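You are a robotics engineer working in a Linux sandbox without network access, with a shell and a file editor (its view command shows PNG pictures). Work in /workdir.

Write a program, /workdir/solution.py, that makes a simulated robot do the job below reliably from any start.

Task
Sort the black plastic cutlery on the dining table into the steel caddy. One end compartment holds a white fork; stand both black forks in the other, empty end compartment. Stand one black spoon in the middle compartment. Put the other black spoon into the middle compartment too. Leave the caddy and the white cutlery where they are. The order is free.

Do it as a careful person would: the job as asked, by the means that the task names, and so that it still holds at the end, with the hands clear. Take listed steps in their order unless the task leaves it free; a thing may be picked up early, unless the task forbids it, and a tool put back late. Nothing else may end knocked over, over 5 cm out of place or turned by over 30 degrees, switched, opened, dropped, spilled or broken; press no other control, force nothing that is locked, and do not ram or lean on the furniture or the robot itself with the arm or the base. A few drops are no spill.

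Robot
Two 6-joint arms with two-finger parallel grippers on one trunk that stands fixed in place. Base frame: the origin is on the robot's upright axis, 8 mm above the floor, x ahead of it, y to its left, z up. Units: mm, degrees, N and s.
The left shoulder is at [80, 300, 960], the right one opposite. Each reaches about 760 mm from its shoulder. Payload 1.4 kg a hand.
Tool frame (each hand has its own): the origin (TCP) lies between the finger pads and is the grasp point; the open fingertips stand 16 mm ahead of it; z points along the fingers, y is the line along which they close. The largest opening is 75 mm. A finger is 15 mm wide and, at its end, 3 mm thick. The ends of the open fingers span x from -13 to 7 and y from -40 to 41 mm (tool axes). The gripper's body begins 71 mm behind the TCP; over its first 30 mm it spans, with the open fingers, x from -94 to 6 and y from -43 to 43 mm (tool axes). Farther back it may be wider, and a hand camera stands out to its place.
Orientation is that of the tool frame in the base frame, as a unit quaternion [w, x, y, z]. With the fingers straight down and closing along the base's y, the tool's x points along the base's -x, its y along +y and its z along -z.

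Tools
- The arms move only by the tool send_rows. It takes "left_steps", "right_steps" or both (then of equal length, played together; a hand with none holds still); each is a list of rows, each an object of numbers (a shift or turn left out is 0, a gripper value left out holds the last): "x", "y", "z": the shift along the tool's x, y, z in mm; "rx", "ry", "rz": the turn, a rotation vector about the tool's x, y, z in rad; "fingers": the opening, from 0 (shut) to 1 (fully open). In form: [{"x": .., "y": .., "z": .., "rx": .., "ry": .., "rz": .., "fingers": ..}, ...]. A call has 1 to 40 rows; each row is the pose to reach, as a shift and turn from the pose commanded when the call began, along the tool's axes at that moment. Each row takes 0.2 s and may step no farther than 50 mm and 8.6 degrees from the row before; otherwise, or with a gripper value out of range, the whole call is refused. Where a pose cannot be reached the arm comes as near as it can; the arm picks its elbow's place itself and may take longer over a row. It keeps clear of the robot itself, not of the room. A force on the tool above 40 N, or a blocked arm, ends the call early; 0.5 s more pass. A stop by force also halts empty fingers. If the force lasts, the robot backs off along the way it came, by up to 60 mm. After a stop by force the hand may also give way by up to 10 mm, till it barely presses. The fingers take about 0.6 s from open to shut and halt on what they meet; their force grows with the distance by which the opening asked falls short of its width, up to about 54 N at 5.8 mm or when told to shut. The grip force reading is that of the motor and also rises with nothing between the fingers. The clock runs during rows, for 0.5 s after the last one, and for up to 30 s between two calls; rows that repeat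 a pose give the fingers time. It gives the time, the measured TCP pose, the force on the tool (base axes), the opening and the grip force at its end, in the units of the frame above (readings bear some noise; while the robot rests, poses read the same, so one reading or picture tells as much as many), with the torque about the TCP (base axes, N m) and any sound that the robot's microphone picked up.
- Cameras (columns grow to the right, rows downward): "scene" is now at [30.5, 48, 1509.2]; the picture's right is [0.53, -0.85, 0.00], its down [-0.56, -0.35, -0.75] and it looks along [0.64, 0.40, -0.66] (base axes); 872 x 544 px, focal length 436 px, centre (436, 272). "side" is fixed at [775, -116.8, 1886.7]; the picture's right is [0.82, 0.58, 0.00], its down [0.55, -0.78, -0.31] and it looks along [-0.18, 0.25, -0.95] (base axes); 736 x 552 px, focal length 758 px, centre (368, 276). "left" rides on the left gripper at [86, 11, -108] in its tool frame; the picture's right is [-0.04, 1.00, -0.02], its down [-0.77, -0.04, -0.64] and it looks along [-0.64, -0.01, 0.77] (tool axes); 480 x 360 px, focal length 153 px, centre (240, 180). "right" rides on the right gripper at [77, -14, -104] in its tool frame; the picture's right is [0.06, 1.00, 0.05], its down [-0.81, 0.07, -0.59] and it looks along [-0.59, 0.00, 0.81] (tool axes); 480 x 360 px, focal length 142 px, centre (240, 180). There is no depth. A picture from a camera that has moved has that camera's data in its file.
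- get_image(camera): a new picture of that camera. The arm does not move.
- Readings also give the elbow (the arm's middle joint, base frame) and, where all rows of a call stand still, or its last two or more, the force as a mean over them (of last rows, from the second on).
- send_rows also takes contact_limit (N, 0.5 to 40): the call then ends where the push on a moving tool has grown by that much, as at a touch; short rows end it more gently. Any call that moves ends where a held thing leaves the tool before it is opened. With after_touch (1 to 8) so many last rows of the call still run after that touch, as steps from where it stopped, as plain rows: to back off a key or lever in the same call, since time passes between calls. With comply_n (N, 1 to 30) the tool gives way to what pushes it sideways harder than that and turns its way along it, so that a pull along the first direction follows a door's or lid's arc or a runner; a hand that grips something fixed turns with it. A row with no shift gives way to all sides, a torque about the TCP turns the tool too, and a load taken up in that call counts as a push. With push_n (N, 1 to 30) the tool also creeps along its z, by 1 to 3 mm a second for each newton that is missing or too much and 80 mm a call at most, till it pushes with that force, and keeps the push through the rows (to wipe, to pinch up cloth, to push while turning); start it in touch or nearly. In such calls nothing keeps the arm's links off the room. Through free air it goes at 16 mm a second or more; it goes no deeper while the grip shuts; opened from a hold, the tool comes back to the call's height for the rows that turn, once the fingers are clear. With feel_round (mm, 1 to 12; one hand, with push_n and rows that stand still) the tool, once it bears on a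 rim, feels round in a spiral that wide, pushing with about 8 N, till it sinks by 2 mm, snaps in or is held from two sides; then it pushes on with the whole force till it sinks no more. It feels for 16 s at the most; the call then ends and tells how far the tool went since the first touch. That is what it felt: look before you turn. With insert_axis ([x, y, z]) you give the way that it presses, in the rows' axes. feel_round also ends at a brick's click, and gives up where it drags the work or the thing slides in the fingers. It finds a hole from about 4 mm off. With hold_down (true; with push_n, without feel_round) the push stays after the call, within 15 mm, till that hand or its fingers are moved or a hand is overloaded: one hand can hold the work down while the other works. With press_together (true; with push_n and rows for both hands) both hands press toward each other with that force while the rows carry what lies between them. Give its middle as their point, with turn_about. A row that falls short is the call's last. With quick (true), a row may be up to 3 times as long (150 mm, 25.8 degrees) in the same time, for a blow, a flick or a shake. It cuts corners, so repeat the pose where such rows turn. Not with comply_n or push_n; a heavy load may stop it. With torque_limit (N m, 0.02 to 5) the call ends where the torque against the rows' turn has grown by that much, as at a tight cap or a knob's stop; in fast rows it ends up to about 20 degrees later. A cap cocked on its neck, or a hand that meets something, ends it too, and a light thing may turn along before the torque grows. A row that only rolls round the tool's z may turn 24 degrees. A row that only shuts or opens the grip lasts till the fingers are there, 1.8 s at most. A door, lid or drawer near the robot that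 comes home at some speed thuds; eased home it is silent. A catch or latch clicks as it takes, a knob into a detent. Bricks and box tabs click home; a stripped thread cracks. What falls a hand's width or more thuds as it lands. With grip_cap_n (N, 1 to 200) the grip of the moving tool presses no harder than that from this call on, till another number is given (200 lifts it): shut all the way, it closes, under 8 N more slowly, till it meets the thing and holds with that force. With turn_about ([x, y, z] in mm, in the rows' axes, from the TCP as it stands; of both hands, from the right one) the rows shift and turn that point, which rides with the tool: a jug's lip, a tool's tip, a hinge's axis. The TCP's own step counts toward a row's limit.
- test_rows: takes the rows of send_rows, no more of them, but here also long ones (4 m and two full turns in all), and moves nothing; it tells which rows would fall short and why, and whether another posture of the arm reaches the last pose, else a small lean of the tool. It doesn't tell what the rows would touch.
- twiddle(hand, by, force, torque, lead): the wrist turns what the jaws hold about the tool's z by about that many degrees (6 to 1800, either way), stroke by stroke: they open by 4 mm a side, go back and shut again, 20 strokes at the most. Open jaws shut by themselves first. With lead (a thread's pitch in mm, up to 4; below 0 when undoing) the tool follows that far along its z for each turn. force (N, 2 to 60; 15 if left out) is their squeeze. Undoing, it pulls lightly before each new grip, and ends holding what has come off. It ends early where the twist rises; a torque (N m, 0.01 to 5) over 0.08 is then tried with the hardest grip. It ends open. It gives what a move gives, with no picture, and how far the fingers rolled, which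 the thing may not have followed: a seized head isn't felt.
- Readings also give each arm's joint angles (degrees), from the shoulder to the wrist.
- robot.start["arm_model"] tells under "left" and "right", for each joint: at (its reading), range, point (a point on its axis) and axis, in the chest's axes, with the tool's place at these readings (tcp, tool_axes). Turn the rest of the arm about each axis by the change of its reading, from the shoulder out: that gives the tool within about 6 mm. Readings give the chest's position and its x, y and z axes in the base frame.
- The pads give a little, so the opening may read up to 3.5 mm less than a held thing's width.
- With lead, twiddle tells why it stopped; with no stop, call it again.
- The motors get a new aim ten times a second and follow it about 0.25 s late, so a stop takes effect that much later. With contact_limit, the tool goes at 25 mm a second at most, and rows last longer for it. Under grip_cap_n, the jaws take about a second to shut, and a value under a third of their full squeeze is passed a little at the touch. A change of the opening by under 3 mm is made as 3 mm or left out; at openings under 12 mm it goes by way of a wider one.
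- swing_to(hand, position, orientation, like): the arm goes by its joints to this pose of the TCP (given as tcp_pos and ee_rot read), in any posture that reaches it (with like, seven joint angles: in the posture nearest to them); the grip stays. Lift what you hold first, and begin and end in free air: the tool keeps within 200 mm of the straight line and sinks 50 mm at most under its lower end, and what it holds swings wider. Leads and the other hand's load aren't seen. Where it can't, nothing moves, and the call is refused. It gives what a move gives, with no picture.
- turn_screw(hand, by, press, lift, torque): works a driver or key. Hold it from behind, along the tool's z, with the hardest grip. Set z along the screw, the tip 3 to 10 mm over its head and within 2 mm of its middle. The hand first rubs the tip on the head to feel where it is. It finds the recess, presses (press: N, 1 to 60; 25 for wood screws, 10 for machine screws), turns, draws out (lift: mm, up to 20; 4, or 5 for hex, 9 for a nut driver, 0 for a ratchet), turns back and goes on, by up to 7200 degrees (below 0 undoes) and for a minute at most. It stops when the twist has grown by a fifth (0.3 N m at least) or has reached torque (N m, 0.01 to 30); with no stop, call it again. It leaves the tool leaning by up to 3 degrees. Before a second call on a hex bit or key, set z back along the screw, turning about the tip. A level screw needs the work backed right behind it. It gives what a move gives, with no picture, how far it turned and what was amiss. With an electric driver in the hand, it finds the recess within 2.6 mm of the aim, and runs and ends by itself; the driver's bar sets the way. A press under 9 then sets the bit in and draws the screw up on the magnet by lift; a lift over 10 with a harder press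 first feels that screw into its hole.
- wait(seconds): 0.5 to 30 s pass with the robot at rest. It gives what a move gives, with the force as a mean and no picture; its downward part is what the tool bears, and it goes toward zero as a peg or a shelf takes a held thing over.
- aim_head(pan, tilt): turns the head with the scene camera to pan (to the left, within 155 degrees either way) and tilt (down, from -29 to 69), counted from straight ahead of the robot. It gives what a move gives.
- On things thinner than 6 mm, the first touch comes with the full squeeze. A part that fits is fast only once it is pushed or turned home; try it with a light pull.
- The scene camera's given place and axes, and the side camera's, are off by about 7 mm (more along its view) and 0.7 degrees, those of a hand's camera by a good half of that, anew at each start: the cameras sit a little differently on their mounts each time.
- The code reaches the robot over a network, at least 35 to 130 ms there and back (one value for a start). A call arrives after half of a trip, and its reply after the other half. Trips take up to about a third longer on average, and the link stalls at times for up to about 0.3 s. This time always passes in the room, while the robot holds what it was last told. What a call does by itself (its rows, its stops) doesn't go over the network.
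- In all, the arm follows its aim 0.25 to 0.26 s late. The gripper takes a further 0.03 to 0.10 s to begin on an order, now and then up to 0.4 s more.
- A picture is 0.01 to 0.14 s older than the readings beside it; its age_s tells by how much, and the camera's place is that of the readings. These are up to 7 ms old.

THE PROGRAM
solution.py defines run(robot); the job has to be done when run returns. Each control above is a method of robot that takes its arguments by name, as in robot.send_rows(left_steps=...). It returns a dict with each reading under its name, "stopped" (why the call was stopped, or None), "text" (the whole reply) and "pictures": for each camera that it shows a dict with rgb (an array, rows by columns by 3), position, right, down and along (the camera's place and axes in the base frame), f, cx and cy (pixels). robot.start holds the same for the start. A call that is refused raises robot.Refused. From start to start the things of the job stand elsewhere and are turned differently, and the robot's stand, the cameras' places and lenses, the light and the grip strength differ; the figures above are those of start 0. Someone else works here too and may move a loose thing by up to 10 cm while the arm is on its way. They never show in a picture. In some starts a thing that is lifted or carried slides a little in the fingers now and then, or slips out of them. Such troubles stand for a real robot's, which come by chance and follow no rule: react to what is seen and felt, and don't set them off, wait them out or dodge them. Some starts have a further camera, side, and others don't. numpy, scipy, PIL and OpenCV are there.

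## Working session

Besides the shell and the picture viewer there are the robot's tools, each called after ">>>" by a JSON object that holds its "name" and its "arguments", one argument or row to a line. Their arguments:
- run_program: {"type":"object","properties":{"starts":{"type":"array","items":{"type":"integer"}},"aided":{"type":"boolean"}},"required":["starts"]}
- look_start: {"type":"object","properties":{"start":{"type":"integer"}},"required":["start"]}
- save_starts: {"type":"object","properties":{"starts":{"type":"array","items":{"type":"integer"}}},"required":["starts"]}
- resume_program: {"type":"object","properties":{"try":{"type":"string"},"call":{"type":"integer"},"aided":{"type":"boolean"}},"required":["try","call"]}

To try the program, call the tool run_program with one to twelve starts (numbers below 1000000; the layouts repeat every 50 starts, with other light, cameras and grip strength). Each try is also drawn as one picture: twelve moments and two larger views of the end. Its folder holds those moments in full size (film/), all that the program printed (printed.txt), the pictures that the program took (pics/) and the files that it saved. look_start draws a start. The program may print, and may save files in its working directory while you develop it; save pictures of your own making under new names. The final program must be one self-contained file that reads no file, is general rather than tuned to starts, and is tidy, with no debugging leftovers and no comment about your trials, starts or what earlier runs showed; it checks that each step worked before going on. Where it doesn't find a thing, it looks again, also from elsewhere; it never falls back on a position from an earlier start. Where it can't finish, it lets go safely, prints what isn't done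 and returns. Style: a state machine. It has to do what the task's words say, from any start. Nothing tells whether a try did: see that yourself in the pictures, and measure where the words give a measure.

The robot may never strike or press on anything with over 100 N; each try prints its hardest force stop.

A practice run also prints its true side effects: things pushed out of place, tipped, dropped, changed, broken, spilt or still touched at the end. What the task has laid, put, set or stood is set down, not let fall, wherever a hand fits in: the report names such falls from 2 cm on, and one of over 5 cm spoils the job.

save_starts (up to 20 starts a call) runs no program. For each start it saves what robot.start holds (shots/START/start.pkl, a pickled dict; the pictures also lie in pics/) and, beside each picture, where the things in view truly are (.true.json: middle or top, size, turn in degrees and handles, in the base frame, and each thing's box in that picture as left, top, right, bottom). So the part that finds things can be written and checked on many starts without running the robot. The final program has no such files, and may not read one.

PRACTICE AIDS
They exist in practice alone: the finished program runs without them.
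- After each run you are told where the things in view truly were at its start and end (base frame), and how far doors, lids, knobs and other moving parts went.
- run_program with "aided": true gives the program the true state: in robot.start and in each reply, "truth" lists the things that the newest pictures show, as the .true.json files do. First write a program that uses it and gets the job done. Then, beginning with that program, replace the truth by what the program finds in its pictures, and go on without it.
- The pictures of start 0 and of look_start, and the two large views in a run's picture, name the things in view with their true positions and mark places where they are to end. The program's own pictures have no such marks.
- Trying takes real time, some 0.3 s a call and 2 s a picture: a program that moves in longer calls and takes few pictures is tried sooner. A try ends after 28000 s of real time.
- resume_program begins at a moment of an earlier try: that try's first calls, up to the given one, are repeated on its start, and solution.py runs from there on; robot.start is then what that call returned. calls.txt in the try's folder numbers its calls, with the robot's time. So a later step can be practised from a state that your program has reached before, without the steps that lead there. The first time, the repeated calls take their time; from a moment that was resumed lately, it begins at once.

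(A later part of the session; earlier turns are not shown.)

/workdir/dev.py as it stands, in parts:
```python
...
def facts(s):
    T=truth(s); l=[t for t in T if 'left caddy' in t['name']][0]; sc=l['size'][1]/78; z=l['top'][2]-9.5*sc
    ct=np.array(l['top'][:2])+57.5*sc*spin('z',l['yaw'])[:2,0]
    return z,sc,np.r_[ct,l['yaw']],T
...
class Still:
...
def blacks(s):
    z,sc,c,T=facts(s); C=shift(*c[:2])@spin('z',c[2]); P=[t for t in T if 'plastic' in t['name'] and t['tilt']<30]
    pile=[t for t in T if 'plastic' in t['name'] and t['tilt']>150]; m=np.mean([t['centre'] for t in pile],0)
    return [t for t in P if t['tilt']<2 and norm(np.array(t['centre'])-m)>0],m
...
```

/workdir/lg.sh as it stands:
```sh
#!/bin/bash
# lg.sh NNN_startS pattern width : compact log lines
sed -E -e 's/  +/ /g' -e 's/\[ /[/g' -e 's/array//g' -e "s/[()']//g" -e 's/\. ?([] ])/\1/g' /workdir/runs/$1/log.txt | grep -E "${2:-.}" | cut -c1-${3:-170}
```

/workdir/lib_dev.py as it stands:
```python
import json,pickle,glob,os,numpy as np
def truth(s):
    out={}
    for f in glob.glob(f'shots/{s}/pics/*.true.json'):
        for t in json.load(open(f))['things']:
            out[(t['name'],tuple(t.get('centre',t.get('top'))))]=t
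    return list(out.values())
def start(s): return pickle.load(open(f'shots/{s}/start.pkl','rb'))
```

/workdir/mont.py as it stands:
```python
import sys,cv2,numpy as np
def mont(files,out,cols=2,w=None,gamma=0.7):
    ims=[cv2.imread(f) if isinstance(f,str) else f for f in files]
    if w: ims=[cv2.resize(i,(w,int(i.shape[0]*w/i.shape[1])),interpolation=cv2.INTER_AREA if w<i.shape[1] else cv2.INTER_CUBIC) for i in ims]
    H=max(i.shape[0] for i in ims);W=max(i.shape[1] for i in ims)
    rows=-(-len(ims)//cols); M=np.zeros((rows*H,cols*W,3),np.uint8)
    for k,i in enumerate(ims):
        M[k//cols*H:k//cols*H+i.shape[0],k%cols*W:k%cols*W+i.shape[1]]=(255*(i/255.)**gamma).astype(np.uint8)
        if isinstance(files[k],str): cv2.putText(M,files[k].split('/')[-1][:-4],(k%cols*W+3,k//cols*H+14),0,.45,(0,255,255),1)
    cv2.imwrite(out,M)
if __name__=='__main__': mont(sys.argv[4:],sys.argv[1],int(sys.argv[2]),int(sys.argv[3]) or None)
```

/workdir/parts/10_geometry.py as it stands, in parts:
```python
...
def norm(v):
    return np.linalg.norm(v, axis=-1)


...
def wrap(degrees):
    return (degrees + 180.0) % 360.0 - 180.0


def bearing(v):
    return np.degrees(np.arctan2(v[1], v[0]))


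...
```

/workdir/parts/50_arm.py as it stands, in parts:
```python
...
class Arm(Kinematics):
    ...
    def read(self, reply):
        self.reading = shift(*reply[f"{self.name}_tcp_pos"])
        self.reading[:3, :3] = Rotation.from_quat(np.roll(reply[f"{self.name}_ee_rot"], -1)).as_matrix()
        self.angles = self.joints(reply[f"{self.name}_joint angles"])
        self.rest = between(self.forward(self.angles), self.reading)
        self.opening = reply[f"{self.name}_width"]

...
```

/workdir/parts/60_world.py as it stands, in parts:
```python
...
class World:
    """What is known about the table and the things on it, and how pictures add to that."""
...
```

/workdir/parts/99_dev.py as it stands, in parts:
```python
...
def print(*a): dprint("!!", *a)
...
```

```bash
cd /workdir && cat parts/70_planner.py
```

```text
# ---------------------------------------------------------------- planning

def shortfall(value, wanted):
    """A cost that is 0 from the wanted value on, and 10 at zero."""
    return 10.0 * np.maximum(1.0 - value / wanted, 0.0) ** 2


class Planner:
    """Chooses poses and paths that an arm can reach and that keep clear of everything."""
    SPARE = 18.0  # how much wider than a piece the fingers open to take it
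    RELEASE = 10.0  # and to let it go
    HOVER = 18.0

    def __init__(self, world):
        self.world = world

    def load(self, arm, opening=None):
        """The hand and what it holds, as balls in the tool frame."""
        world, parts = self.world, arm.hand_parts(arm.opening if opening is None else opening)
        if world.held and world.held.arm is arm:
            parts.append(place(world.in_hand(), world.held.piece.kind.spine * world.scale))
        return np.vstack(parts)

    def strain(self, arm, poses, balls, gap, but=None):
        """The cost of each run of tool poses: it grows near joint limits and obstacles."""
        slack = arm.slack(arm.angles_for(poses)).min(-1)
        cost, reached = np.full(slack.shape, np.inf), slack > 1.0
        if reached.any():
            clearance = self.world.clearance(place(poses[reached], balls), but).min(-1)
            cost[reached] = shortfall(slack[reached], 12.0) + shortfall(clearance, gap)
        return cost

    def route(self, arm, goal):
        """Joint angles on the way to the goal's, with the shoulder raised as far as needed."""
        share, lifts = np.linspace(0, 1, 41)[:, None], np.array([0, 3, 6, 10, 15, 22, 30, 40])
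        paths = arm.angles + share * (goal - arm.angles) + np.zeros((len(lifts), 1, 1))
        paths[..., 1] -= lifts[:, None] * np.sin(np.pi * share.T) ** 0.7
        paths[..., 1] = np.maximum(paths[..., 1], min(arm.angles[1], goal[1], -25.0))
        balls = place(arm.tool_at(paths), self.load(arm))
        gap = np.minimum(self.world.clearance(balls), (balls[..., 2] - balls[..., 3]).min(-1) - self.world.table)
        return paths[np.argmin(shortfall(gap, 45.0).sum(1) + 0.2 * lifts)]

    def lifted(self, arm, pose, height):
        """A pose that high over this one, drawn back or tipped outward where the joints need it."""
        back, tip = combinations([0, 0.25, 0.5, 0.8], [0, 0.1, 0.2, 0.3])
        radial = shift(*pose[:3, 3]) @ spin("z", bearing(pose[:3, 3] - arm.root))
        poses = radial @ shift(-back * height, 0, height) @ spin("y", -tip * height) @ between(radial, pose)
        return poses[np.argmin(self.strain(arm, poses[:, None], self.load(arm), 25.0) + 2 * back + 5 * tip)]

    def lookout(self, arm, target, steepness):
        """Joint angles at which the hand's camera sees the target beside the fingers, about that steeply."""
        pitch, turn, aside, distance = combinations(np.arange(20, 101, 10), [-20, 0, 20], [-0.5, 0.5],
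                                                    [260, 310, 370, 440, 520, 620, 750, 900])
        heading = bearing(target - arm.root) + turn - np.degrees(aside)
        offset = arm.camera[:3, 3] + distance[:, None] * unit(np.c_[0 * aside - 0.25, aside, 0 * aside + 1])
        poses = shift(*target) @ spin("z", heading) @ spin("y", 90 + pitch) @ shift(*-offset.T)
        cost = (3 * self.strain(arm, poses[:, None], self.load(arm), 70.0) + 0.03 * distance + 0.02 * np.abs(turn)
                + 0.15 * np.abs(pitch - steepness) + 5 * shortfall(poses[:, 2, 3] - self.world.table - 130, 70.0))
        return arm.angles_for(poses[np.argmin(cost)])

    def grips(self, kind, x, turn, tilt, roll):
        """Tool poses in a piece's frame with the fingertips on the table, and what they cost."""
        _, half_width, height = kind.side(x) * self.world.scale
        turn, tilt, roll = combinations(turn, tilt, roll)
        poses = (shift(x * self.world.scale) @ spin("x", roll) @ spin("z", turn) @ spin("y", 180 + tilt)
                 @ np.linalg.inv(Gripper.PAD))
        poses[:, 2, 3] -= apply(poses, Gripper.tips(2 * half_width))[..., 2].min(1)
        skew = 2 * half_width * np.sin(np.radians(np.abs(roll))) / height
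        return poses[skew < 0.8], 2 * half_width, (8 * skew + 0.1 * np.abs(roll))[skew < 0.8], tilt[skew < 0.8]

    def grasp_strain(self, arm, piece, poses, width):
        poses = np.stack([poses, shift(z=self.HOVER) @ poses], -3)
        return self.strain(arm, poses, np.vstack(arm.hand_parts(width + self.SPARE)), 12.0, but=piece)

    def seats(self, kind, heading, lean, side):
        """Poses in the caddy's frame, at scale 1, of a piece that leans flat into a corner of its compartment.

        They are given for the tip of the handle; the cost prefers corners that the piece falls into.
        """
        poses = (shift(Caddy.MIDDLE[kind], 0, Caddy.FLOOR) @ spin("x", -3 * side) @ spin("z", heading)
                 @ spin("y", lean - 90))
        x, half_width, z = kind.side(Caddy.HEIGHT - Caddy.FLOOR - kind.end) - kind.tip
        at_rim = apply(poses, [(x, half_width, z), (x, -half_width, z), (x, 0, -kind.tip[2])])
        shifts = combinations(np.arange(-14, 15, 1.0), np.arange(-24, 25, 1.0), [0]).T
        fits = Caddy.room(at_rim[:, None] + shifts[:, None], Caddy.MIDDLE[kind]).min(-1) > 3
        falling = unit(poses[:, :3, 0] * [1, 1, 0])
        corner = np.c_[falling[:, 0], side, 0 * side]
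        poses[:, :3, 3] += shifts[np.argmax(np.where(fits, corner @ shifts.T, -np.inf), 1)]
        return poses, shortfall(side * falling[:, 1] + 0.2, 0.6)

    def standing(self, arm, kind, grip, width):
        """The best way down into the caddy with this grip: its cost and its tool poses."""
        world, scale = self.world, self.world.scale
        hand = np.vstack(arm.hand_parts(width + self.RELEASE))
        away = unit((Caddy.MIDDLE[kind], 0) - between(world.frame("caddy"), shift(*arm.root))[:2, 3])
        taken = [np.sign(head[:, 1].mean()) for head in world.standing[kind]]
        side, turn, lean = combinations([-taken[-1]] if taken else [1, -1], np.arange(-75, 76, 15), [-7, 7])
        seats, cost = self.seats(kind, bearing(away) + turn, lean, side)
        cost += 0.03 * np.abs(turn)
        if not taken:  # the first piece leaves the nearer corner to the second
            cost += 2 * (1 - unit(seats[:, :2, 0]) @ away)
        depth, slants = Caddy.HEIGHT - Caddy.FLOOR, np.array([0, 7, 14])
        rise = np.array([depth + 45, depth + 12, depth - 22, depth - 55, 28, 10, 1])
        pieces = shift(z=rise) @ seats[:, None, None] @ spin("y", -np.outer(slants, rise) / depth) @ shift(*-kind.tip)
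        pieces, cost = pieces.reshape(-1, len(rise), 4, 4), np.add.outer(cost, 0.1 * slants).ravel()
        border = apply(pieces, kind.outline.points)
        room = np.where(border[..., 2] < Caddy.HEIGHT, Caddy.room(border, Caddy.MIDDLE[kind]), np.inf).min((1, 2))
        tools = enlarge(scale) @ pieces @ enlarge(1 / scale) @ grip
        balls = place(tools[:, -1], hand) / scale
        lowest = np.where(Caddy.sideways(balls) < 5, balls[..., 2] - balls[..., 3], np.inf).min(1)
        short = np.maximum(Caddy.HEIGHT + 3 - lowest, 0)  # where the hand would meet the rim first
        tools = world.pose("caddy") @ shift(z=np.maximum(rise[-1] + short[:, None] - rise, 0)) @ tools
        cost += self.strain(arm, tools, hand, 10.0) + shortfall(room + 3, 6.0) + 0.6 * short
        return cost.min(), tools[np.argmin(cost)]

    def head_grips(self, arm, kind):
        """Grips by which a piece can be stood in the caddy."""
        poses, width, cost, tilt = self.grips(kind, kind.head, [0], [4, 10, 15, 20], [-14, -9, -4, 0, 4, 9, 14])
        for angle in np.unique(tilt):
            level = poses[tilt == angle][np.argmin(cost[tilt == angle])]
            cost[tilt == angle] += self.standing(arm, kind, level, width)[0] + 0.1 * (20 - angle)
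        return poses[np.isfinite(cost)], width, cost[np.isfinite(cost)]

    def spots(self, piece):
        """Poses in which a piece could lie on bare table within reach."""
        world = self.world
        centres = world.top.points[::13, ::13][world.bare[::13, ::13] > 25]
        centres = centres[np.min([norm((centres - arm.root)[:, :2]) for arm in world.arms.values()], 0) < 640]
        poses = (shift(*centres[:, :2].T, world.table)[:, None] @ spin("z", np.arange(0, 360, 15))).reshape(-1, 4, 4)
        spines = place(poses, piece.kind.spine * world.scale)
        gap = np.minimum((world.top.lookup(world.bare, spines) - spines[..., 3]).min(-1),
                         world.clearance(spines, but=piece))
        return poses[gap > 15], shortfall(gap[gap > 15], 60.0)

    def resting_place(self, grip):
        """The nearest good pose in which to lay down what the hand holds."""
        spots, cost = self.spots(grip.piece)
        cost += self.grasp_strain(grip.arm, grip.piece, spots @ grip.pose, grip.width)
        cost += 0.02 * norm(spots[:, :3, 3] - grip.arm.tool()[:3, 3])
        return spots[np.argmin(cost)] if np.isfinite(cost).any() else self.world.pose(grip.piece)

    def direct(self, piece, finals):
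        """Options to take a piece by its head as it lies, each as (cost, grip, None)."""
        for arm, (poses, width, cost) in finals.items():
            cost = cost + self.grasp_strain(arm, piece, self.world.pose(piece) @ poses, width)
            yield from ((c, Grip(arm, piece, pose, width), None) for c, pose in zip(cost, poses))

    def detours(self, piece, finals):
        """Options to lay a piece where it is easier to take, each as (cost, grip, new pose)."""
        spots, crowding = self.spots(piece)
        values = [np.full(len(spots), np.inf)]
        for arm, (poses, width, cost) in finals.items():
            for k in np.argsort(cost)[:8]:
                slack = arm.slack(arm.angles_for(shift(z=self.HOVER) @ spots @ poses[k]))
                away = np.abs(norm(spots[:, :2, 3] - arm.root[:2]) - 430)
                values.append(cost[k] + np.where(slack > 4, shortfall(slack, 25.0), 40 + 0.1 * away))
        values = np.min(values, 0) + crowding + 0.01 * norm(spots[:, :2, 3] - self.world.belief[piece][:2])
        for arm, x in itertools.product(self.world.arms.values(), (5.0, -30.0, piece.kind.head)):
            poses, width, cost, tilt = self.grips(piece.kind, x, [0, 180], [-45, -35, -22, -10, 0, 10, 22],
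                                                  [-35, -25, -12, 0, 12, 25, 35])
            cost += 0.15 * np.abs(tilt) + 0.08 * abs(x)
            cost += self.grasp_strain(arm, piece, self.world.pose(piece) @ poses, width)
            for k in (k for k in np.argsort(cost)[:8] if np.isfinite(cost[k])):
                slack = arm.slack(arm.angles_for(shift(z=self.HOVER) @ spots @ poses[k]))
                best = np.argsort(values + np.where(slack > 2, shortfall(slack, 12.0), np.inf))[:12]
                total = cost[k] + values[best] + self.grasp_strain(arm, piece, spots[best] @ poses[k], width)
                yield from ((c, Grip(arm, piece, poses[k], width), spot) for c, spot in zip(total, spots[best]))

    def choose(self, kind):
        """The cheapest next move for the pieces of one kind, as (cost, grip, new pose or None)."""
        finals = {arm: self.head_grips(arm, kind) for arm in self.world.arms.values()}
        pieces = [piece for piece in self.world.lying if piece.kind is kind]
        options = [(np.inf, None, None)] + [option for piece in pieces for option in self.direct(piece, finals)]
        ideal = min(np.min(cost, initial=np.inf) for _, _, cost in finals.values())
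        if min(cost for cost, _, _ in options) > ideal + 12:
            options += [(cost + 12, grip, spot) for piece in pieces for cost, grip, spot in self.detours(piece, finals)]
        return min(options, key=lambda option: option[0])
```

```bash
cd /workdir && cat parts/80_sorter.py parts/99_dev.py
```

```text
# ---------------------------------------------------------------- the state machine

class Sorter:
    """Each state does one step, checks it and returns the next state; a Setback leads to `recover`."""
    PARK = np.array([0.0, -22.0, 72.0, 0.0, 0.0, 0.0])  # hands up, out of the head camera's way
    MOST_GRASPS, MOST_SETBACKS = 24, 16

    def __init__(self, robot):
        self.robot, self.world = robot, World(robot)
        self.planner = Planner(self.world)
        self.head = np.array(robot.start["head pan, tilt"])
        self.calibrated = set()
        self.grip = self.spot = self.descent = None
        self.grasps = self.setbacks = self.misses = 0

    @property
    def arm(self):
        return self.grip.arm

    def run(self):
        state = self.raise_arms
        while state:
            try:
                state = self.step(state)  # DEV
                continue  # DEV
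                state = state()
            except (Setback, self.robot.Refused) as trouble:
                print(f"{state.__name__}: {trouble}")
                self.setbacks += 1
                state = self.recover if self.setbacks < self.MOST_SETBACKS + 4 else self.report

    def raise_arms(self):
        for arm in self.world.arms.values():
            raised = arm.angles - [0, 25, 0, 0, 0, 0]
            arm.follow(np.vstack([np.linspace(arm.angles, raised, 10), np.linspace(raised, self.PARK, 30)]))
        return self.survey

    def survey(self):
        world = self.world
        world.lying, world.top = [], None
        for view in self.viewpoints():
            if world.top is None and not world.locate_caddy(view):
                continue
            top = world.locate_pieces(view)
            world.map_table(world.top or top)
            if all(world.missing(kind) <= 0 for kind in world.standing):
                break
        return self.choose if world.lying else self.report

    def choose(self):
        if self.grasps >= self.MOST_GRASPS or self.setbacks >= self.MOST_SETBACKS:
            return self.report
        caddy = self.world.frame("caddy")
        far_first = sorted(Caddy.MIDDLE, key=lambda kind: -norm((caddy @ shift(Caddy.MIDDLE[kind]))[:2, 3]))
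        for limit, kind in itertools.product((80.0, np.inf), far_first):
            cost, grip, self.spot = self.planner.choose(kind)
            if cost < limit:
                self.grip = grip
                self.cost = cost  # DEV
                return self.approach if self.arm in self.calibrated else self.calibrate
        return self.report

    def calibrate(self):
        """Learn the arm's errors and the table's height from two more views of the caddy."""
        for steepness in (70, 40):
            self.look_at_caddy(steepness)
        self.calibrated.add(self.arm)
        return self.choose

    def approach(self):
        world, arm, piece = self.world, self.arm, self.grip.piece
        self.grasps += 1
        for height in (110, 45):
            above = self.planner.lifted(arm, world.pose(piece) @ self.grip.pose, height)
            self.travel(arm, arm.angles_for(above), self.grip.width + Planner.SPARE + 0.2 * (height - 45))
            self.look_at_piece()
        return self.grasp

    def grasp(self):
        world, arm, grip = self.world, self.arm, self.grip
        arm.settle(shift(z=Planner.HOVER) @ world.pose(grip.piece) @ grip.pose, 3.0)
        self.look_at_piece()
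        if self.touch_down(world.pose(grip.piece) @ grip.pose, 7.0):
            world.belief.measure(lambda: apply(arm.tool(), Gripper.tips(arm.opening))[:, 2].min() - world.table, 0, 1.2)
        arm.set_opening(0.0)
        world.take(grip)
        self.misses = 0
        return self.lift

    def lift(self):
        self.feel_piece()
        self.withdraw(self.arm)
        self.check_held(self.world.look(self.arm.name))
        return self.carry if self.spot is None else self.lay_down

    def lay_down(self):
        world, arm = self.world, self.arm
        goal = shift(z=world.table - self.spot[2, 3]) @ self.spot @ self.grip.pose
        self.travel(arm, arm.angles_for(self.planner.lifted(arm, goal, 50)))
        self.feel_piece()
        arm.settle(shift(z=Planner.HOVER) @ goal, 4.0)
        self.touch_down(goal, 20.0)
        self.let_go()
        return self.retire

    def carry(self):
        self.check_held(self.look_at_caddy(45))
        self.plan_descent()
        self.travel(self.arm, self.arm.angles_for(self.descent[0]))
        return self.aim

    def aim(self):
        self.feel_piece()
        view = self.world.look("scene")
        if self.world.see(view, "caddy") == 0:
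            raise Setback("the caddy is not where it was")
        self.world.see_held(self.world.look(self.arm.name))
        self.world.see(view, "held")
        self.plan_descent()
        self.arm.move(self.descent[0])
        self.arm.settle(self.descent[1], 3.0)
        return self.lower

    def lower(self):
        arm, seat = self.arm, self.descent[-1]
        for goal in (*self.descent[2:], seat, seat):
            if arm.held_up() or arm.tool()[2, 3] < seat[2, 3] + 1.5:
                break
            arm.move(goal, speed=40.0)
            self.feel_piece()
        if arm.tool()[2, 3] > seat[2, 3] + 14:
            raise Setback(f"the {self.grip.piece.kind.name} does not go down")
        return self.release

    def release(self):
        along = self.world.pose("held")[:3, 0]
        self.world.stand()
        self.let_go()
        self.arm.move(shift(*35 * along) @ self.arm.tool(), speed=40.0)
        self.arm.move(shift(z=15) @ self.arm.tool() @ shift(z=-30), speed=50.0)
        return self.retire

    def retire(self):
        for arm in self.world.arms.values():
            if not self.parked(arm):
                self.withdraw(arm)
                self.travel(arm, self.PARK)
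        return self.survey

    def recover(self):
        world = self.world
        if world.top is None:
            return self.raise_arms
        if world.held and self.arm.opening < 1.5:
            self.let_go()
        if not world.held:
            return self.retire
        self.misses += 1
        if self.arm.tool()[2, 3] < world.table + 35:
            self.let_go()
            return self.retire
        self.pull_out()
        if self.spot is None and self.misses < 3 and self.setbacks < self.MOST_SETBACKS:
            return self.carry
        self.spot = self.planner.resting_place(self.grip)
        return self.lay_down

    def report(self):
        for kind, heads in self.world.standing.items():
            if len(heads) < 2:
                print(f"Not done: {2 - len(heads)} black {kind.name}(s) not in the caddy.")

    # -- steps that several states share

    def viewpoints(self):
        """Pictures of the table: first from the head, then from other directions and from the hands."""
        yield self.world.look("scene")
        for turn in ((20, 0), (-20, 0), (0, -12), (0, 12), (0, 0)):
            pan, tilt = np.clip(self.head + turn, (-150, -25), (150, 68)).tolist()
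            self.robot.aim_head(pan=pan, tilt=tilt)
            self.world.belief.loosen(("scene", "mount"), [1, 1, 1, 0.2, 0.2, 0.2])
            yield self.world.look("scene")
        if self.world.top is None:
            return
        for arm, aside in itertools.product(self.world.arms.values(), (120, -120)):
            target = (self.world.pose("caddy") @ shift(y=aside))[:3, 3]
            self.travel(arm, self.planner.lookout(arm, target, 80))
            view = self.world.look(arm.name)
            self.world.see(view, "caddy")
            yield view

    def parked(self, arm):
        return np.abs(arm.angles - self.PARK).max() < 8

    def travel(self, arm, angles, opening=None):
        """Swing one arm to these joint angles, with the other one out of the way."""
        if arm.slack(angles) < -5:
            raise Setback("that is out of reach")
        for other in self.world.arms.values():
            if other is not arm and not self.parked(other):
                other.follow(self.planner.route(other, self.PARK))
        arm.follow(self.planner.route(arm, angles), opening)

    def withdraw(self, arm):
        for height, speed in ((25, 50.0), (45, 80.0)):
            arm.move(self.planner.lifted(arm, arm.tool(), height), speed)

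    def pull_out(self):
        """If the held piece is in the caddy, take it back up the way it came."""
        for goal in [] if self.descent is None else self.descent[::-1]:
            offset = goal[:3, 3] - self.arm.tool()[:3, 3]
            if offset[2] > 0 and norm(offset[:2]) < 40:
                self.arm.move(goal, speed=50.0)

    def touch_down(self, goal, window):
        """Lower the tool until it stalls within the window above the goal; False if it meets nothing."""
        arm, step = self.arm, 3.5
        patience, heights = int(np.clip(round(arm.give(arm.angles)), 2, 3)), []
        for _ in range(24):
            heights.append(arm.tool()[2, 3] - goal[2, 3])
            if heights[-1] < -6:
                return False
            if len(heights) > patience and heights[-1 - patience] - heights[-1] < 0.25 * patience * step:
                if heights[-1] < window:
                    return True
                if arm.held_up():
                    break
            arm.move(shift(z=heights[-1] - step) @ goal)
        raise Setback("something is in the way of the fingers")

    def let_go(self):
        self.arm.set_opening(max(self.arm.opening, self.grip.width) + Planner.RELEASE)
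        self.world.held = self.descent = None

    def look_at_caddy(self, steepness):
        world, arm = self.world, self.arm
        self.travel(arm, self.planner.lookout(arm, (world.frame("caddy") @ shift(z=75))[:3, 3], steepness))
        view = world.look(arm.name)
        if not world.held:
            world.see_fingers(view)
        if not world.locate_caddy(view):
            raise Setback("the hand does not see the caddy")
        for piece in world.lying:
            world.see(view, piece)
        return view

    def look_at_piece(self):
        view = self.world.look(self.arm.name)
        self.world.see_fingers(view)
        self.world.belief.loosen(self.grip.piece, [1.0, 1.0, 0.5])
        if not self.world.see(view, self.grip.piece):
            raise Setback(f"the {self.grip.piece.kind.name} is not where it was")

    def feel_piece(self):
        if self.arm.opening < 1.5 or (self.spot is None and self.arm.opening < 0.5 * self.grip.width):
            raise Setback(f"the fingers have no hold of the {self.grip.piece.kind.name}")

    def check_held(self, view):
        self.feel_piece()
        if self.spot is None and not self.world.see_held(view):
            raise Setback(f"the {self.grip.piece.kind.name} does not sit right in the fingers")

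    def plan_descent(self):
        grip = np.linalg.inv(self.world.in_hand())
        cost, self.descent = self.planner.standing(self.arm, self.grip.piece.kind, grip, self.arm.opening)
        self.cost = cost  # DEV
        if cost > 80:
            raise Setback("the caddy cannot be reached with this grip")


def run(robot):
    Sorter(robot).run()


# ================================================================ development only
import os, pickle, time
np.set_printoptions(precision=1, suppress=True, linewidth=220)
_log = open("log.txt", "w"); os.makedirs("fit", exist_ok=True)
_S = dict(n=0, truth=None, t=0, img=None, view=None)
import builtins
def dprint(*a): builtins.print(*a, file=_log, flush=True)
def print(*a): dprint("!!", *a)
def _step(self, state):
    _S["sorter"] = self; t0 = time.process_time()
    dprint(f"== {state.__name__} t={_S['t']}")
    nxt = state(); w = self.world
    if state.__name__ == "survey" and w.top is not None:
        dprint("  table", round(w.table, 1), round(w.scale, 3), "caddy", w.belief["caddy"], [(p.kind.name, w.belief[p]) for p in w.lying],
               [(k.name[0], round(sc, 2), ok) for k, p, sc, ok, _ in w.scores])
        C = np.linalg.inv(w.pose("caddy"))
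        dprint("  IN", [(t["name"][8], apply(C, [t["centre"]])[0].round(), t["tilt"], t["foot_top_z"][1] - t["foot_top_z"][0]) for t in _S["truth"] or [] if "plastic" in t["name"] and t["centre"][2] > w.table + 35])
        g = (np.clip(w.top.gray / np.percentile(w.top.gray, 99), 0, 1) * 255).astype(np.uint8); im = np.dstack([g] * 3)
        im[w.bare > 25, 0] //= 2; im[w.clutter < 0, 1] //= 3; im[~w.top.seen] //= 2
        cv2.imwrite(f"fit/{_S['n']:03d}_top.jpg", im[::-1])
    if state.__name__ == "choose" and self.grip:
        g = self.grip; pad = g.pose @ Gripper.PAD
        dprint(f"  cost {self.cost:.1f}", g.arm.name, g.piece.kind.name, w.belief[g.piece], "pad", pad[:3, 3], "z", 100 * pad[:3, 2], "x", round(pad[0, 0]),
               "spot", None if self.spot is None else (self.spot[:2, 3], round(bearing(self.spot[:, 0]))), "q", g.arm.angles_for(w.pose(g.piece) @ g.pose),
               f"cpu {time.process_time() - t0:.1f}")
    if state.__name__ in ("carry", "aim"):
        dprint(f"  cost {self.cost:.1f} seat", 100 * between(w.pose("caddy"), self.descent[-1] @ w.in_hand())[:2, 0], "head", round(bearing(between(w.pose("caddy"), self.descent[-1])[:, 2])), "q", self.arm.angles_for(self.descent[0]), self.arm.angles_for(self.descent[-1]))
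    return nxt
Sorter.step = _step
_send = Arm.send
def send(self, poses, opening=None):
    try: _send(self, poses, opening)
    finally:
        w = _S["sorter"].world; lag = to_six(self.reading @ np.linalg.inv(self.command)); x = ""
        if w.held and "caddy" in w.belief.blocks:
            x = "tip", apply(between(w.pose("caddy"), w.frame("held")), [[-w.held.piece.kind.end, 0, 1.3]])[0]
        dprint(f"    {_S['calls']} {self.name[0]} n{len(poses)} tool", self.tool()[:3, 3] - [0, 0, w.table], "lag", self.reading[:3, 3] - self.command[:3, 3],
               round(float(norm(lag[3:])), 1), "w", self.opening, *x, _S.pop("sound", ""))
Arm.send = send
_look = World.look
def look(self, camera):
    v = _look(self, camera); _S["n"] = v.n = _S["calls"]; v.truth = _S["truth"]
    pickle.dump(dict(pic=_S["pic"], truth=v.truth, mean=self.belief.mean, cov=self.belief.covariance, blocks={str(k): b for k, b in self.belief.blocks.items()},
                     pose=v.pose, standing={k.name: s for k, s in self.standing.items()}, read=_S.get("read")), open(f"fit/{v.n:03d}_{camera}.pkl", "wb"))
    g = np.clip(v.rgb / np.percentile(v.rgb, 98), 0, 1) ** .7
    v.img = cv2.resize((g[..., ::-1] * 255).astype(np.uint8), None, fx=2, fy=2, interpolation=cv2.INTER_CUBIC)
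    cv2.imwrite(f"fit/{v.n:03d}_{camera}.jpg", v.img)
    return v
World.look = look
def _note(self, view, label, r, extra=()):
    if r is None: return dprint(f"      {view.n} {view.name} {label}: out of sight")
    n, share, sur, off, st, px = self.belief.last
    for p, o, s in zip(px, off, st):
        if np.all(np.abs(p) < 5000):
            cv2.circle(view.img, tuple(int(x) for x in np.round(2 * p + .5)), 1, ((0, 255, 0) if r else (255, 200, 0)) if s > .1 and abs(o) < 1.4 else (0, 0, 255), -1)
    cv2.imwrite(f"fit/{view.n:03d}_{view.name}.jpg", view.img)
    dprint(f"      {view.n} {view.name} {label}: {'ok' if r else 'FAIL'} n{n} {share:.2f} sur {sur:.0f}", *extra)
_see = World.see
def see(self, view, thing):
    r = _see(self, view, thing); x = [self.belief[thing]]
    if thing != "held": x += [f"z {self.table:.1f} s {self.scale:.3f}"]
    if view.truth:
        P = self.frame(thing); c = apply(P, [[0, 0, 61 if thing == "caddy" else 6]])[0]
        T = [t for t in view.truth if "centre" in t and (thing != "caddy" or "caddy" in t["name"])]
        t = min(T, key=lambda t: norm(c - t["centre"]), default=None)
        if t: x += ["ERR", c - t["centre"], round(wrap(bearing(P[:, 0]) - t["yaw"]), 1), round(np.degrees(np.arccos(P[2, 2] / self.scale * .9999999)) - t["tilt"], 1)]
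    _note(self, view, thing if isinstance(thing, str) else thing.kind.name + str(thing.number), r, x)
    return r
World.see = see
_seef = World.see_fingers
def see_fingers(self, view):
    r = _seef(self, view); _note(self, view, "fingers", r, [self.belief[view.name, "mount"]]); return r
World.see_fingers = see_fingers
class _Robot:
    def __init__(self, r): self.r = r; self.start = r.start; self.Refused = r.Refused; _S["calls"] = 0
    def __getattr__(self, name):
        def call(**kw):
            _S["calls"] += 1; rep = getattr(self.r, name)(**kw)
            _S["t"] = rep.get("time_s", _S["t"]); _S["truth"] = rep.get("truth")
            if name == "get_image": _S["pic"] = {k: v for k, v in rep["pictures"][kw["camera"]].items() if k != "rgb"}
            else: _S["read"] = {k: v for k, v in rep.items() if k not in ("pictures", "truth")}
            odd = {k: v for k, v in rep.items() if (k not in self.start and "allow" not in k and "mean" not in k) or (k == "stopped" and v)}
            if odd and name == "send_rows": _S["sound"] = odd
            return rep
        return call
def run(robot):
    s = Sorter(_Robot(robot))
    try: s.run()
    finally: dprint("END cpu", round(time.process_time()), "grasps", s.grasps, "setbacks", s.setbacks)
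```

View /workdir/start0/pics/000_scene.png

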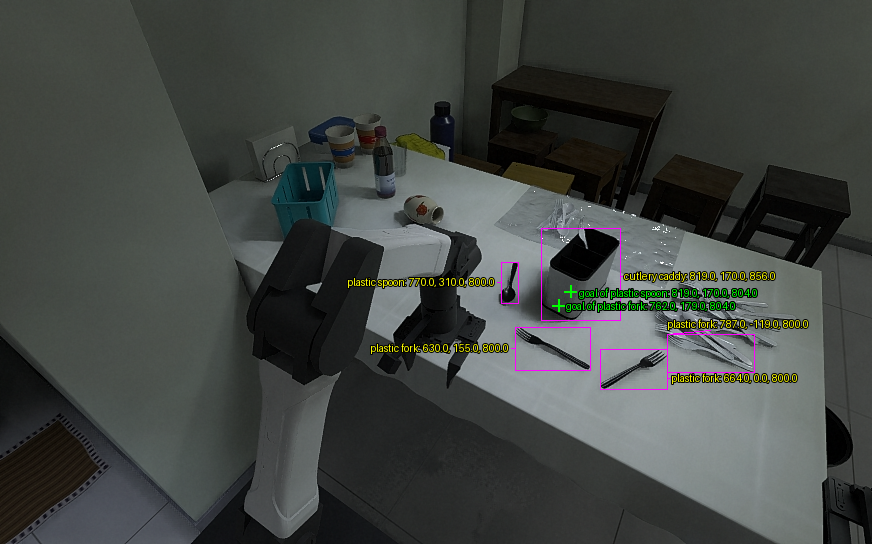

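```bash
cd /workdir && cat dev.py && cat tmp/t_plan.py && cat tmp/t_sur.py && ls runs | tail -30 && ls runs/013_start13 runs/013_start13/fit | head -80
```

```text
import sys,time; sys.path[:0]=['.']
from lib_dev import *
from mont import mont
exec(compile(''.join(open(f).read() for f in sorted(glob.glob('parts/[1-8]*.py'))),'ALL','exec'))
np.set_printoptions(precision=1,suppress=True,linewidth=200)
def tcp(r,h):
    p=shift(*r[h+'_tcp_pos']); p[:3,:3]=Rotation.from_quat(r[h+'_ee_rot'],scalar_first=True).as_matrix(); return p
def facts(s):
    T=truth(s); l=[t for t in T if 'left caddy' in t['name']][0]; sc=l['size'][1]/78; z=l['top'][2]-9.5*sc
    ct=np.array(l['top'][:2])+57.5*sc*spin('z',l['yaw'])[:2,0]
    return z,sc,np.r_[ct,l['yaw']],T
def draw(v,pts,path=None,k=2,im=None,col=(0,255,0)):
    if im is None:
        g=np.clip(v.rgb/np.percentile(v.rgb,98),0,1)**.8
        im=cv2.resize((g[...,::-1]*255).astype(np.uint8),None,fx=k,fy=k,interpolation=cv2.INTER_CUBIC)
    for p in np.reshape(pts,(-1,2)):
        if np.all(np.abs(p)<5000): cv2.circle(im,tuple(int(x) for x in np.round((p+.5)*k-.5)),1,col,-1)
    if path: cv2.imwrite(path,im)
    return im
class Still:
    def __init__(s,d): s.start=d
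    def get_image(s,camera): return s.start
def nearest(T,p):
    t=min((t for t in T if 'plastic' in t['name']),key=lambda t:np.hypot(t['centre'][0]-p[0],t['centre'][1]-p[1]))
    return t,np.r_[p[:2]-np.array(t['centre'][:2]),wrap(p[2]-t['yaw'])]
def blacks(s):
    z,sc,c,T=facts(s); C=shift(*c[:2])@spin('z',c[2]); P=[t for t in T if 'plastic' in t['name'] and t['tilt']<30]
    pile=[t for t in T if 'plastic' in t['name'] and t['tilt']>150]; m=np.mean([t['centre'] for t in pile],0)
    return [t for t in P if t['tilt']<2 and norm(np.array(t['centre'])-m)>0],m
def true_world(s):
    d=start(s); z,sc,c,T=facts(s); w=World(Still(d)); v=w.look('scene')
    w.belief.reset('table',[z,sc],[.5,.002]); w.belief.reset('caddy',c,[.5,.5,.5]); w.see(v,'caddy')
    return w,v
exec(open('dev.py').read())
for s in ([int(a) for a in sys.argv[1:]] or range(30)):
    w,v=true_world(s); top=w.locate_pieces(v); w.map_table(top); P=Planner(w); o=[]; t0=time.time()
    for kind in (SPOON,FORK):
        for _ in range(6):
            if not any(p.kind is kind for p in w.lying): break
            c,g,spot=P.choose(kind)
            if g is None or not np.isfinite(c): o.append('NONE'); break
            if spot is None:
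                c2,path,side=P.standing(g.arm,kind,g.pose,g.width); w.standing[kind].append(side); w.lying.remove(g.piece)
                o.append(f'{kind.name[0]}{g.arm.name[0].upper()}:{c:.0f}({c2:.0f} a{np.degrees(np.arcsin(-g.pose[0,2])):.0f})')
            else:
                w.belief.reset(g.piece,[*spot[:2,3],bearing(spot[:,0])],[1,1,1]); o.append(f'[{kind.name[0]}{g.arm.name[0].upper()}:{c:.0f}]')
    print(s,*o,f'{time.time()-t0:.0f}s',flush=True)
exec(open('dev.py').read())
ims=[]
for s in ([int(a) for a in sys.argv[1:]] or range(30)):
    d=start(s) if s!=13 else pickle.load(open('runs/008_start13/park.pkl','rb'))
    z,sc,c,T=facts(s); w=World(Still(d)); v=w.look('scene'); t0=time.time()
    if not w.locate_caddy(v): print(s,'no caddy',getattr(w.belief,'last',[0]*3)[:3]); continue
    L=w.belief.last; im=draw(v,L[5]); e=w.belief['caddy']-c; e[2]=wrap(e[2]); t1=time.time()
    top=w.locate_pieces(v); w.map_table(top); o=[]
    for kind,p,score,ok,last in w.scores:
        t,er=nearest(T,np.array(p)); good=norm(er[:2])<45 and kind.name in t['name'] and abs(er[2])<10
        o.append(f"{kind.name[0]}{100*score:.0f}/{100*last[1]:.0f}"+('' if ok else 'x')+('' if good else '!BAD'))
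    print(s,f'{L[1]:.2f} dz {w.table-z:.0f} ds {100*(w.scale/sc-1):.0f}',e.round(),np.sort(w.ends).round(),*o,f'{time.time()-t0:.0f}s')
    g=(np.clip(top.gray/np.percentile(top.gray,99),0,1)*255).astype(np.uint8); im=np.dstack([g]*3)
    im[w.bare>25,0]//=2; im[w.clutter<0,1]//=3; im[~top.seen]//=2; ims.append(cv2.resize(im[::-1],(400,400)))
n=min(len(ims),10)//5*5
if n: cv2.imwrite('tmp/a.png',np.vstack([np.hstack(ims[i:i+5]) for i in range(0,n,5)]))
003_start4
004_start4
005_start4
005_start7
006_start7
007_start7
008_start13
009_start6
010_start0
010_start13
010_start4
010_start7
011_start7
012_start7
013_start0
013_start13
013_start4
013_start7
runs/013_start13:
calls.txt
film
film.png
fit
log.txt
pics
printed.txt
solution.py

runs/013_start13/fit:
003_scene.jpg
003_scene.pkl
003_top.jpg
005_right.jpg
005_right.pkl
007_right.jpg
007_right.pkl
009_right.jpg
009_right.pkl
011_right.jpg
011_right.pkl
014_right.jpg
014_right.pkl
026_right.jpg
026_right.pkl
039_scene.jpg
039_scene.pkl
039_top.jpg
041_right.jpg
041_right.pkl
043_right.jpg
043_right.pkl
045_right.jpg
045_right.pkl
057_right.jpg
057_right.pkl
059_right.jpg
059_right.pkl
061_scene.jpg
061_scene.pkl
062_right.jpg
062_right.pkl
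078_scene.jpg
078_scene.pkl
078_top.jpg
080_right.jpg
080_right.pkl
082_right.jpg
082_right.pkl
084_right.jpg
084_right.pkl
096_scene.jpg
096_scene.pkl
096_top.jpg
098_right.jpg
098_right.pkl
100_right.jpg
100_right.pkl
102_right.jpg
102_right.pkl
115_scene.jpg
115_scene.pkl
115_top.jpg
117_right.jpg
117_right.pkl
119_right.jpg
119_right.pkl
121_right.jpg
121_right.pkl
131_right.jpg
131_right.pkl
136_scene.jpg
136_scene.pkl
136_top.jpg
138_right.jpg
138_right.pkl
140_right.jpg
140_right.pkl
142_right.jpg
```

```bash
cd /workdir && bash lg.sh 013_start13 . 190 | awk '/== choose/{n++} n>=4 && n<=6' | grep -v "fingers:" | cut -c1-190 | head -75
```

```text
== choose t=117.9
 cost 45.1 right spoon [754.8 -367.1 -154.8] pad [4.8 0 13.6] z [-70.7 40.6 -57.9] x 1 spot [596.6, -261.4], -105 q [-3.6 72 49.3 3.3 0.3 -42.4] cpu 0.8
== approach t=117.9
 79 r n25 tool [715.2 -364.3 131.9] lag [-0.4 2.9 4.9] 0.6 w 38.5 
 80 right spoon0: ok n78 0.99 sur 4 [756.6 -367.8 -155] z 782.8 s 0.966 ERR [-7.4 2.2 -2.4] -0.0 0.0
 81 r n29 tool [710.8 -365.3 71.5] lag [2 0.7 9.7] 0.8 w 25.6 
 82 right spoon0: ok n78 0.99 sur 1 [756.3 -368.2 -154.9] z 782.5 s 0.966 ERR [-7.7 1.8 -2.7] 0.1 0.0
== grasp t=136.0
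 83 r n3 tool [744.8 -369.2 35.2] lag [1.3 1.6 9.2] 1.3 w 25.6 
 84 right spoon0: ok n59 1.00 sur 1 [757.5 -369 -155.2] z 781.8 s 0.967 ERR [-6.5 1 -3.4] -0.2 0.0
 85 r n1 tool [746.5 -370.6 29.8] lag [2.1 2.7 6.7] 0.9 w 25.6 
 86 r n1 tool [747 -372.4 29.1] lag [3.3 1.9 9.7] 0.7 w 25.6 
 87 r n1 tool [746 -372.4 24.2] lag [3.5 1.2 8.3] 0.9 w 25.6 
 88 r n1 tool [746.1 -372.4 23.7] lag [3.8 0.5 11.3] 1.0 w 25.6 
 89 r n1 tool [746.4 -371.3 23.8] lag [4.5 0.8 14.9] 1.2 w 25.6 
 90 r n1 tool [746.7 -371.9 23.3] lag [5.5 0.5 17.9] 1.5 w 25.6 
 91 r n2 tool [749.2 -374.9 26.8] lag [7.9 -2.7 21.7] 2.8 w 1.1 
== lift t=143.7
!! lift: the fingers have no hold of the spoon
== recover t=143.7
 92 r n2 tool [749.1 -374.6 26.2] lag [7.8 -2.4 21.1] 2.7 w 16.9 tip [24.7 233.1 12] 
== retire t=144.9
 93 r n4 tool [721.8 -372.4 22.6] lag [1.3 -1.2 -7.3] 0.5 w 16.9 
 94 r n4 tool [699.3 -371.1 67.1] lag [2.2 -1.1 -7.2] 0.5 w 16.9 
 95 r n26 tool [346.7 -295.7 741.2] lag [1.7 0.6 -1.1] 0.7 w 16.9 
== survey t=153.4
 96 scene caddy: ok n77 0.97 sur 0 [677.2 -520 325.8] z 782.0 s 0.966
 96 scene fork0: ok n74 1.00 sur 0 [503.7 -427.7 133.7] z 782.0 s 0.966 ERR [-4.3 0.3 -3.2] -0.3 0.0
 96 scene fork1: ok n74 1.00 sur 0 [449 -449.7 -66.9] z 782.0 s 0.966 ERR [-4 -0.7 -3.2] 1.1 0.0
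 96 scene spoon0: ok n78 1.00 sur 1 [758.9 -374.1 -159.4] z 782.0 s 0.966 ERR [-8.1 3.9 -3.2] 0.6 0.0
 96 scene spoon1: ok n78 0.62 sur 0 [1260.3 -161.4 -179] z 782.1 s 0.966 ERR [493.3 216.6 -3.1] -19.0 0.0
 96 scene spoon1: ok n78 0.69 sur 4 [1114.9 -205.3 126.9] z 781.9 s 0.966 ERR [347.9 172.7 -3.3] -73.1 0.0
 96 scene spoon1: FAIL n78 0.50 sur 0 [1121.2 -262.3 168] z 781.9 s 0.966 ERR [354.2 115.7 -3.3] -32.0 0.0
 table 781.9 0.966 caddy [676.9 -520.4 325.8] [fork, [503.6, -427.9, 133.6], fork, [448.8, -449.9, -67], spoon, [758.7, -374.9, -159.5]] [f, 0.95, True, f, 0.94, True, s, 0.89, True, s, 0.68
 IN [s, [12., -13., 80], 61, 139.0]
== choose t=153.4
 cost 51.7 right spoon [758.7 -374.9 -159.5] pad [4.8 0 13.6] z [-70.7 40.6 -57.9] x 1 spot [597.2, -262], -105 q [-3.4 74.7 43.8 6.1 4.2 -39.6] cpu 0.8
== approach t=153.4
 97 r n25 tool [719.8 -371.2 131.7] lag [0.5 2.5 4.7] 0.9 w 38.0 
 98 right spoon0: ok n78 1.00 sur 2 [759.7 -375.8 -159.7] z 781.5 s 0.967 ERR [-7.3 2.2 -3.7] 0.3 0.0
 99 r n22 tool [713.9 -372 69.8] lag [2.1 0.9 7.9] 0.8 w 25.0 
 100 right spoon0: ok n78 1.00 sur 1 [759.8 -375.9 -159.6] z 781.2 s 0.967 ERR [-7.2 2.1 -4] 0.4 0.0
== grasp t=170.1
 101 r n3 tool [748.6 -376.2 35.9] lag [1.9 1.5 8.1] 0.9 w 25.0 
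 102 right spoon0: ok n60 1.00 sur 1 [760.4 -376.4 -159.8] z 780.9 s 0.967 ERR [-6.6 1.6 -4.3] 0.2 0.0
 103 r n1 tool [748 -378.3 34.2] lag [1.5 1.3 9.7] 0.8 w 25.0 
 104 r n1 tool [748 -378.2 28.5] lag [1 1.2 7.4] 0.5 w 25.0 
 105 r n1 tool [749.7 -378.4 26.5] lag [2.2 0.8 9] 0.8 w 25.0 
 106 r n1 tool [749.4 -378.1 24] lag [3.2 0.9 10.1] 0.9 w 25.0 
 107 r n1 tool [749.8 -378.1 23.8] lag [4.5 0.8 13.4] 1.1 w 25.0 
 108 r n1 tool [750.6 -377.7 23.9] lag [6.7 1.2 17] 2.1 w 25.0 
 109 r n1 tool [750.3 -378.1 23.4] lag [8.8 1.1 20] 3.0 w 25.0 
 110 r n2 tool [748.6 -379.4 22.9] lag [7.1 -0.4 19.8] 2.5 w 1.3 
== lift t=178.5
!! lift: the fingers have no hold of the spoon
== recover t=178.5
 111 r n2 tool [748.2 -379.4 22.3] lag [6.7 -0.3 19.2] 2.3 w 17.3 tip [31.4 225.1 6.7] 
== retire t=179.7
 112 r n4 tool [722.7 -377.4 22.9] lag [2 0.4 -5] 0.7 w 17.3 
 113 r n3 tool [710.5 -377.4 65.5] lag [2 0.3 -7.1] 0.6 w 17.3 
 114 r n27 tool [346.4 -295.9 743] lag [0.6 0.6 0.1] 0.6 w 17.3 
== survey t=188.3
 115 scene caddy: ok n77 0.96 sur 0 [677.2 -520.6 325.8] z 781.2 s 0.967
 115 scene fork0: ok n74 1.00 sur 0 [503.7 -427.9 133.6] z 781.2 s 0.967 ERR [-4.3 0.1 -4] -0.4 0.0
 115 scene fork1: ok n74 1.00 sur 0 [449.1 -450 -67.1] z 781.2 s 0.967 ERR [-3.9 -1 -4] 0.9 0.0
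 115 scene spoon0: ok n78 1.00 sur 1 [751.4 -377.7 -162.4] z 781.2 s 0.967 ERR [-7.6 3.3 -4] 0.6 0.0
 115 scene spoon1: ok n78 0.64 sur 0 [1262.2 -162.1 -179.3] z 781.2 s 0.967 ERR [503.2 218.9 -4] -16.3 0.0
 115 scene spoon1: ok n78 0.69 sur 4 [1115.8 -205.9 126.8] z 781.1 s 0.967 ERR [356.8 175.1 -4.1] -70.2 0.0
 115 scene spoon1: FAIL n78 0.50 sur 0 [1121.8 -263.6 168] z 781.1 s 0.967 ERR [362.8 117.4 -4.1] -29.0 0.0
 table 781.1 0.967 caddy [677 -520.7 325.8] [fork, [503.6, -427.9, 133.6], fork, [449 , -450 , -67.1], spoon, [751.2, -378.3, -162.5]] [f, 0.95, True, f, 0.94, True, s, 0.89, True, s, 0.69, 
 IN [s, [11., -13., 81], 61, 139.0]
== choose t=188.3
 cost 68.7 right spoon [751.2 -378.3 -162.5] pad [4.8 0 13.7] z [-70.7 29.9 -64.1] x 1 spot [597.2, -262.6], -105 q [-5.3 76 37.2 15.6 -0.7 -31.5] cpu 0.8
== approach t=188.3
 116 r n25 tool [712.4 -374.9 135.8] lag [0.4 2 8.3] 1.0 w 38.3 
```

```bash
cd /workdir && cat > tmp/t_far.py <<'E'
exec(open('dev.py').read())
for s in range(30):
    d=start(s); z,sc,c,T=facts(s); w=World(Still(d)); B,m=blacks(s); o=[]
    for t in B:
        if norm(np.array(t['centre'])-m)<70: continue
        best=min(w.arms.values(),key=lambda a:norm((t['centre']-a.root)[:2])); v=(t['centre']-best.root)
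        if norm(v[:2])>620: o.append(f"{t['name'][8]}{best.name[0]} r{norm(v[:2]):.0f} a{wrap(t['yaw']-bearing(v)):.0f}")
    if o: print(s,round(z),o, 'caddy',[round(norm(c[:2]-a.root[:2])) for a in w.arms.values()])
E
python3 tmp/t_far.py
```

```text
3 819 ['sr r713 a98'] caddy [1028, 681]
13 785 ['sr r707 a-149', 'sr r639 a92'] caddy [1030, 659]
16 796 ['sr r630 a101'] caddy [1055, 625]
20 805 ['fl r663 a-149', 'sl r672 a166'] caddy [764, 860]
23 740 ['sr r623 a96'] caddy [616, 634]
24 807 ['sl r731 a129'] caddy [596, 1068]
26 797 ['sr r658 a-20'] caddy [881, 722]
numpy/_core/fromnumeric.py:3860: RuntimeWarning: Mean of empty slice.
  return _methods._mean(a, axis=axis, dtype=dtype,
numpy/_core/_methods.py:144: RuntimeWarning: invalid value encountered in scalar divide
  ret = ret.dtype.type(ret / rcount)
```

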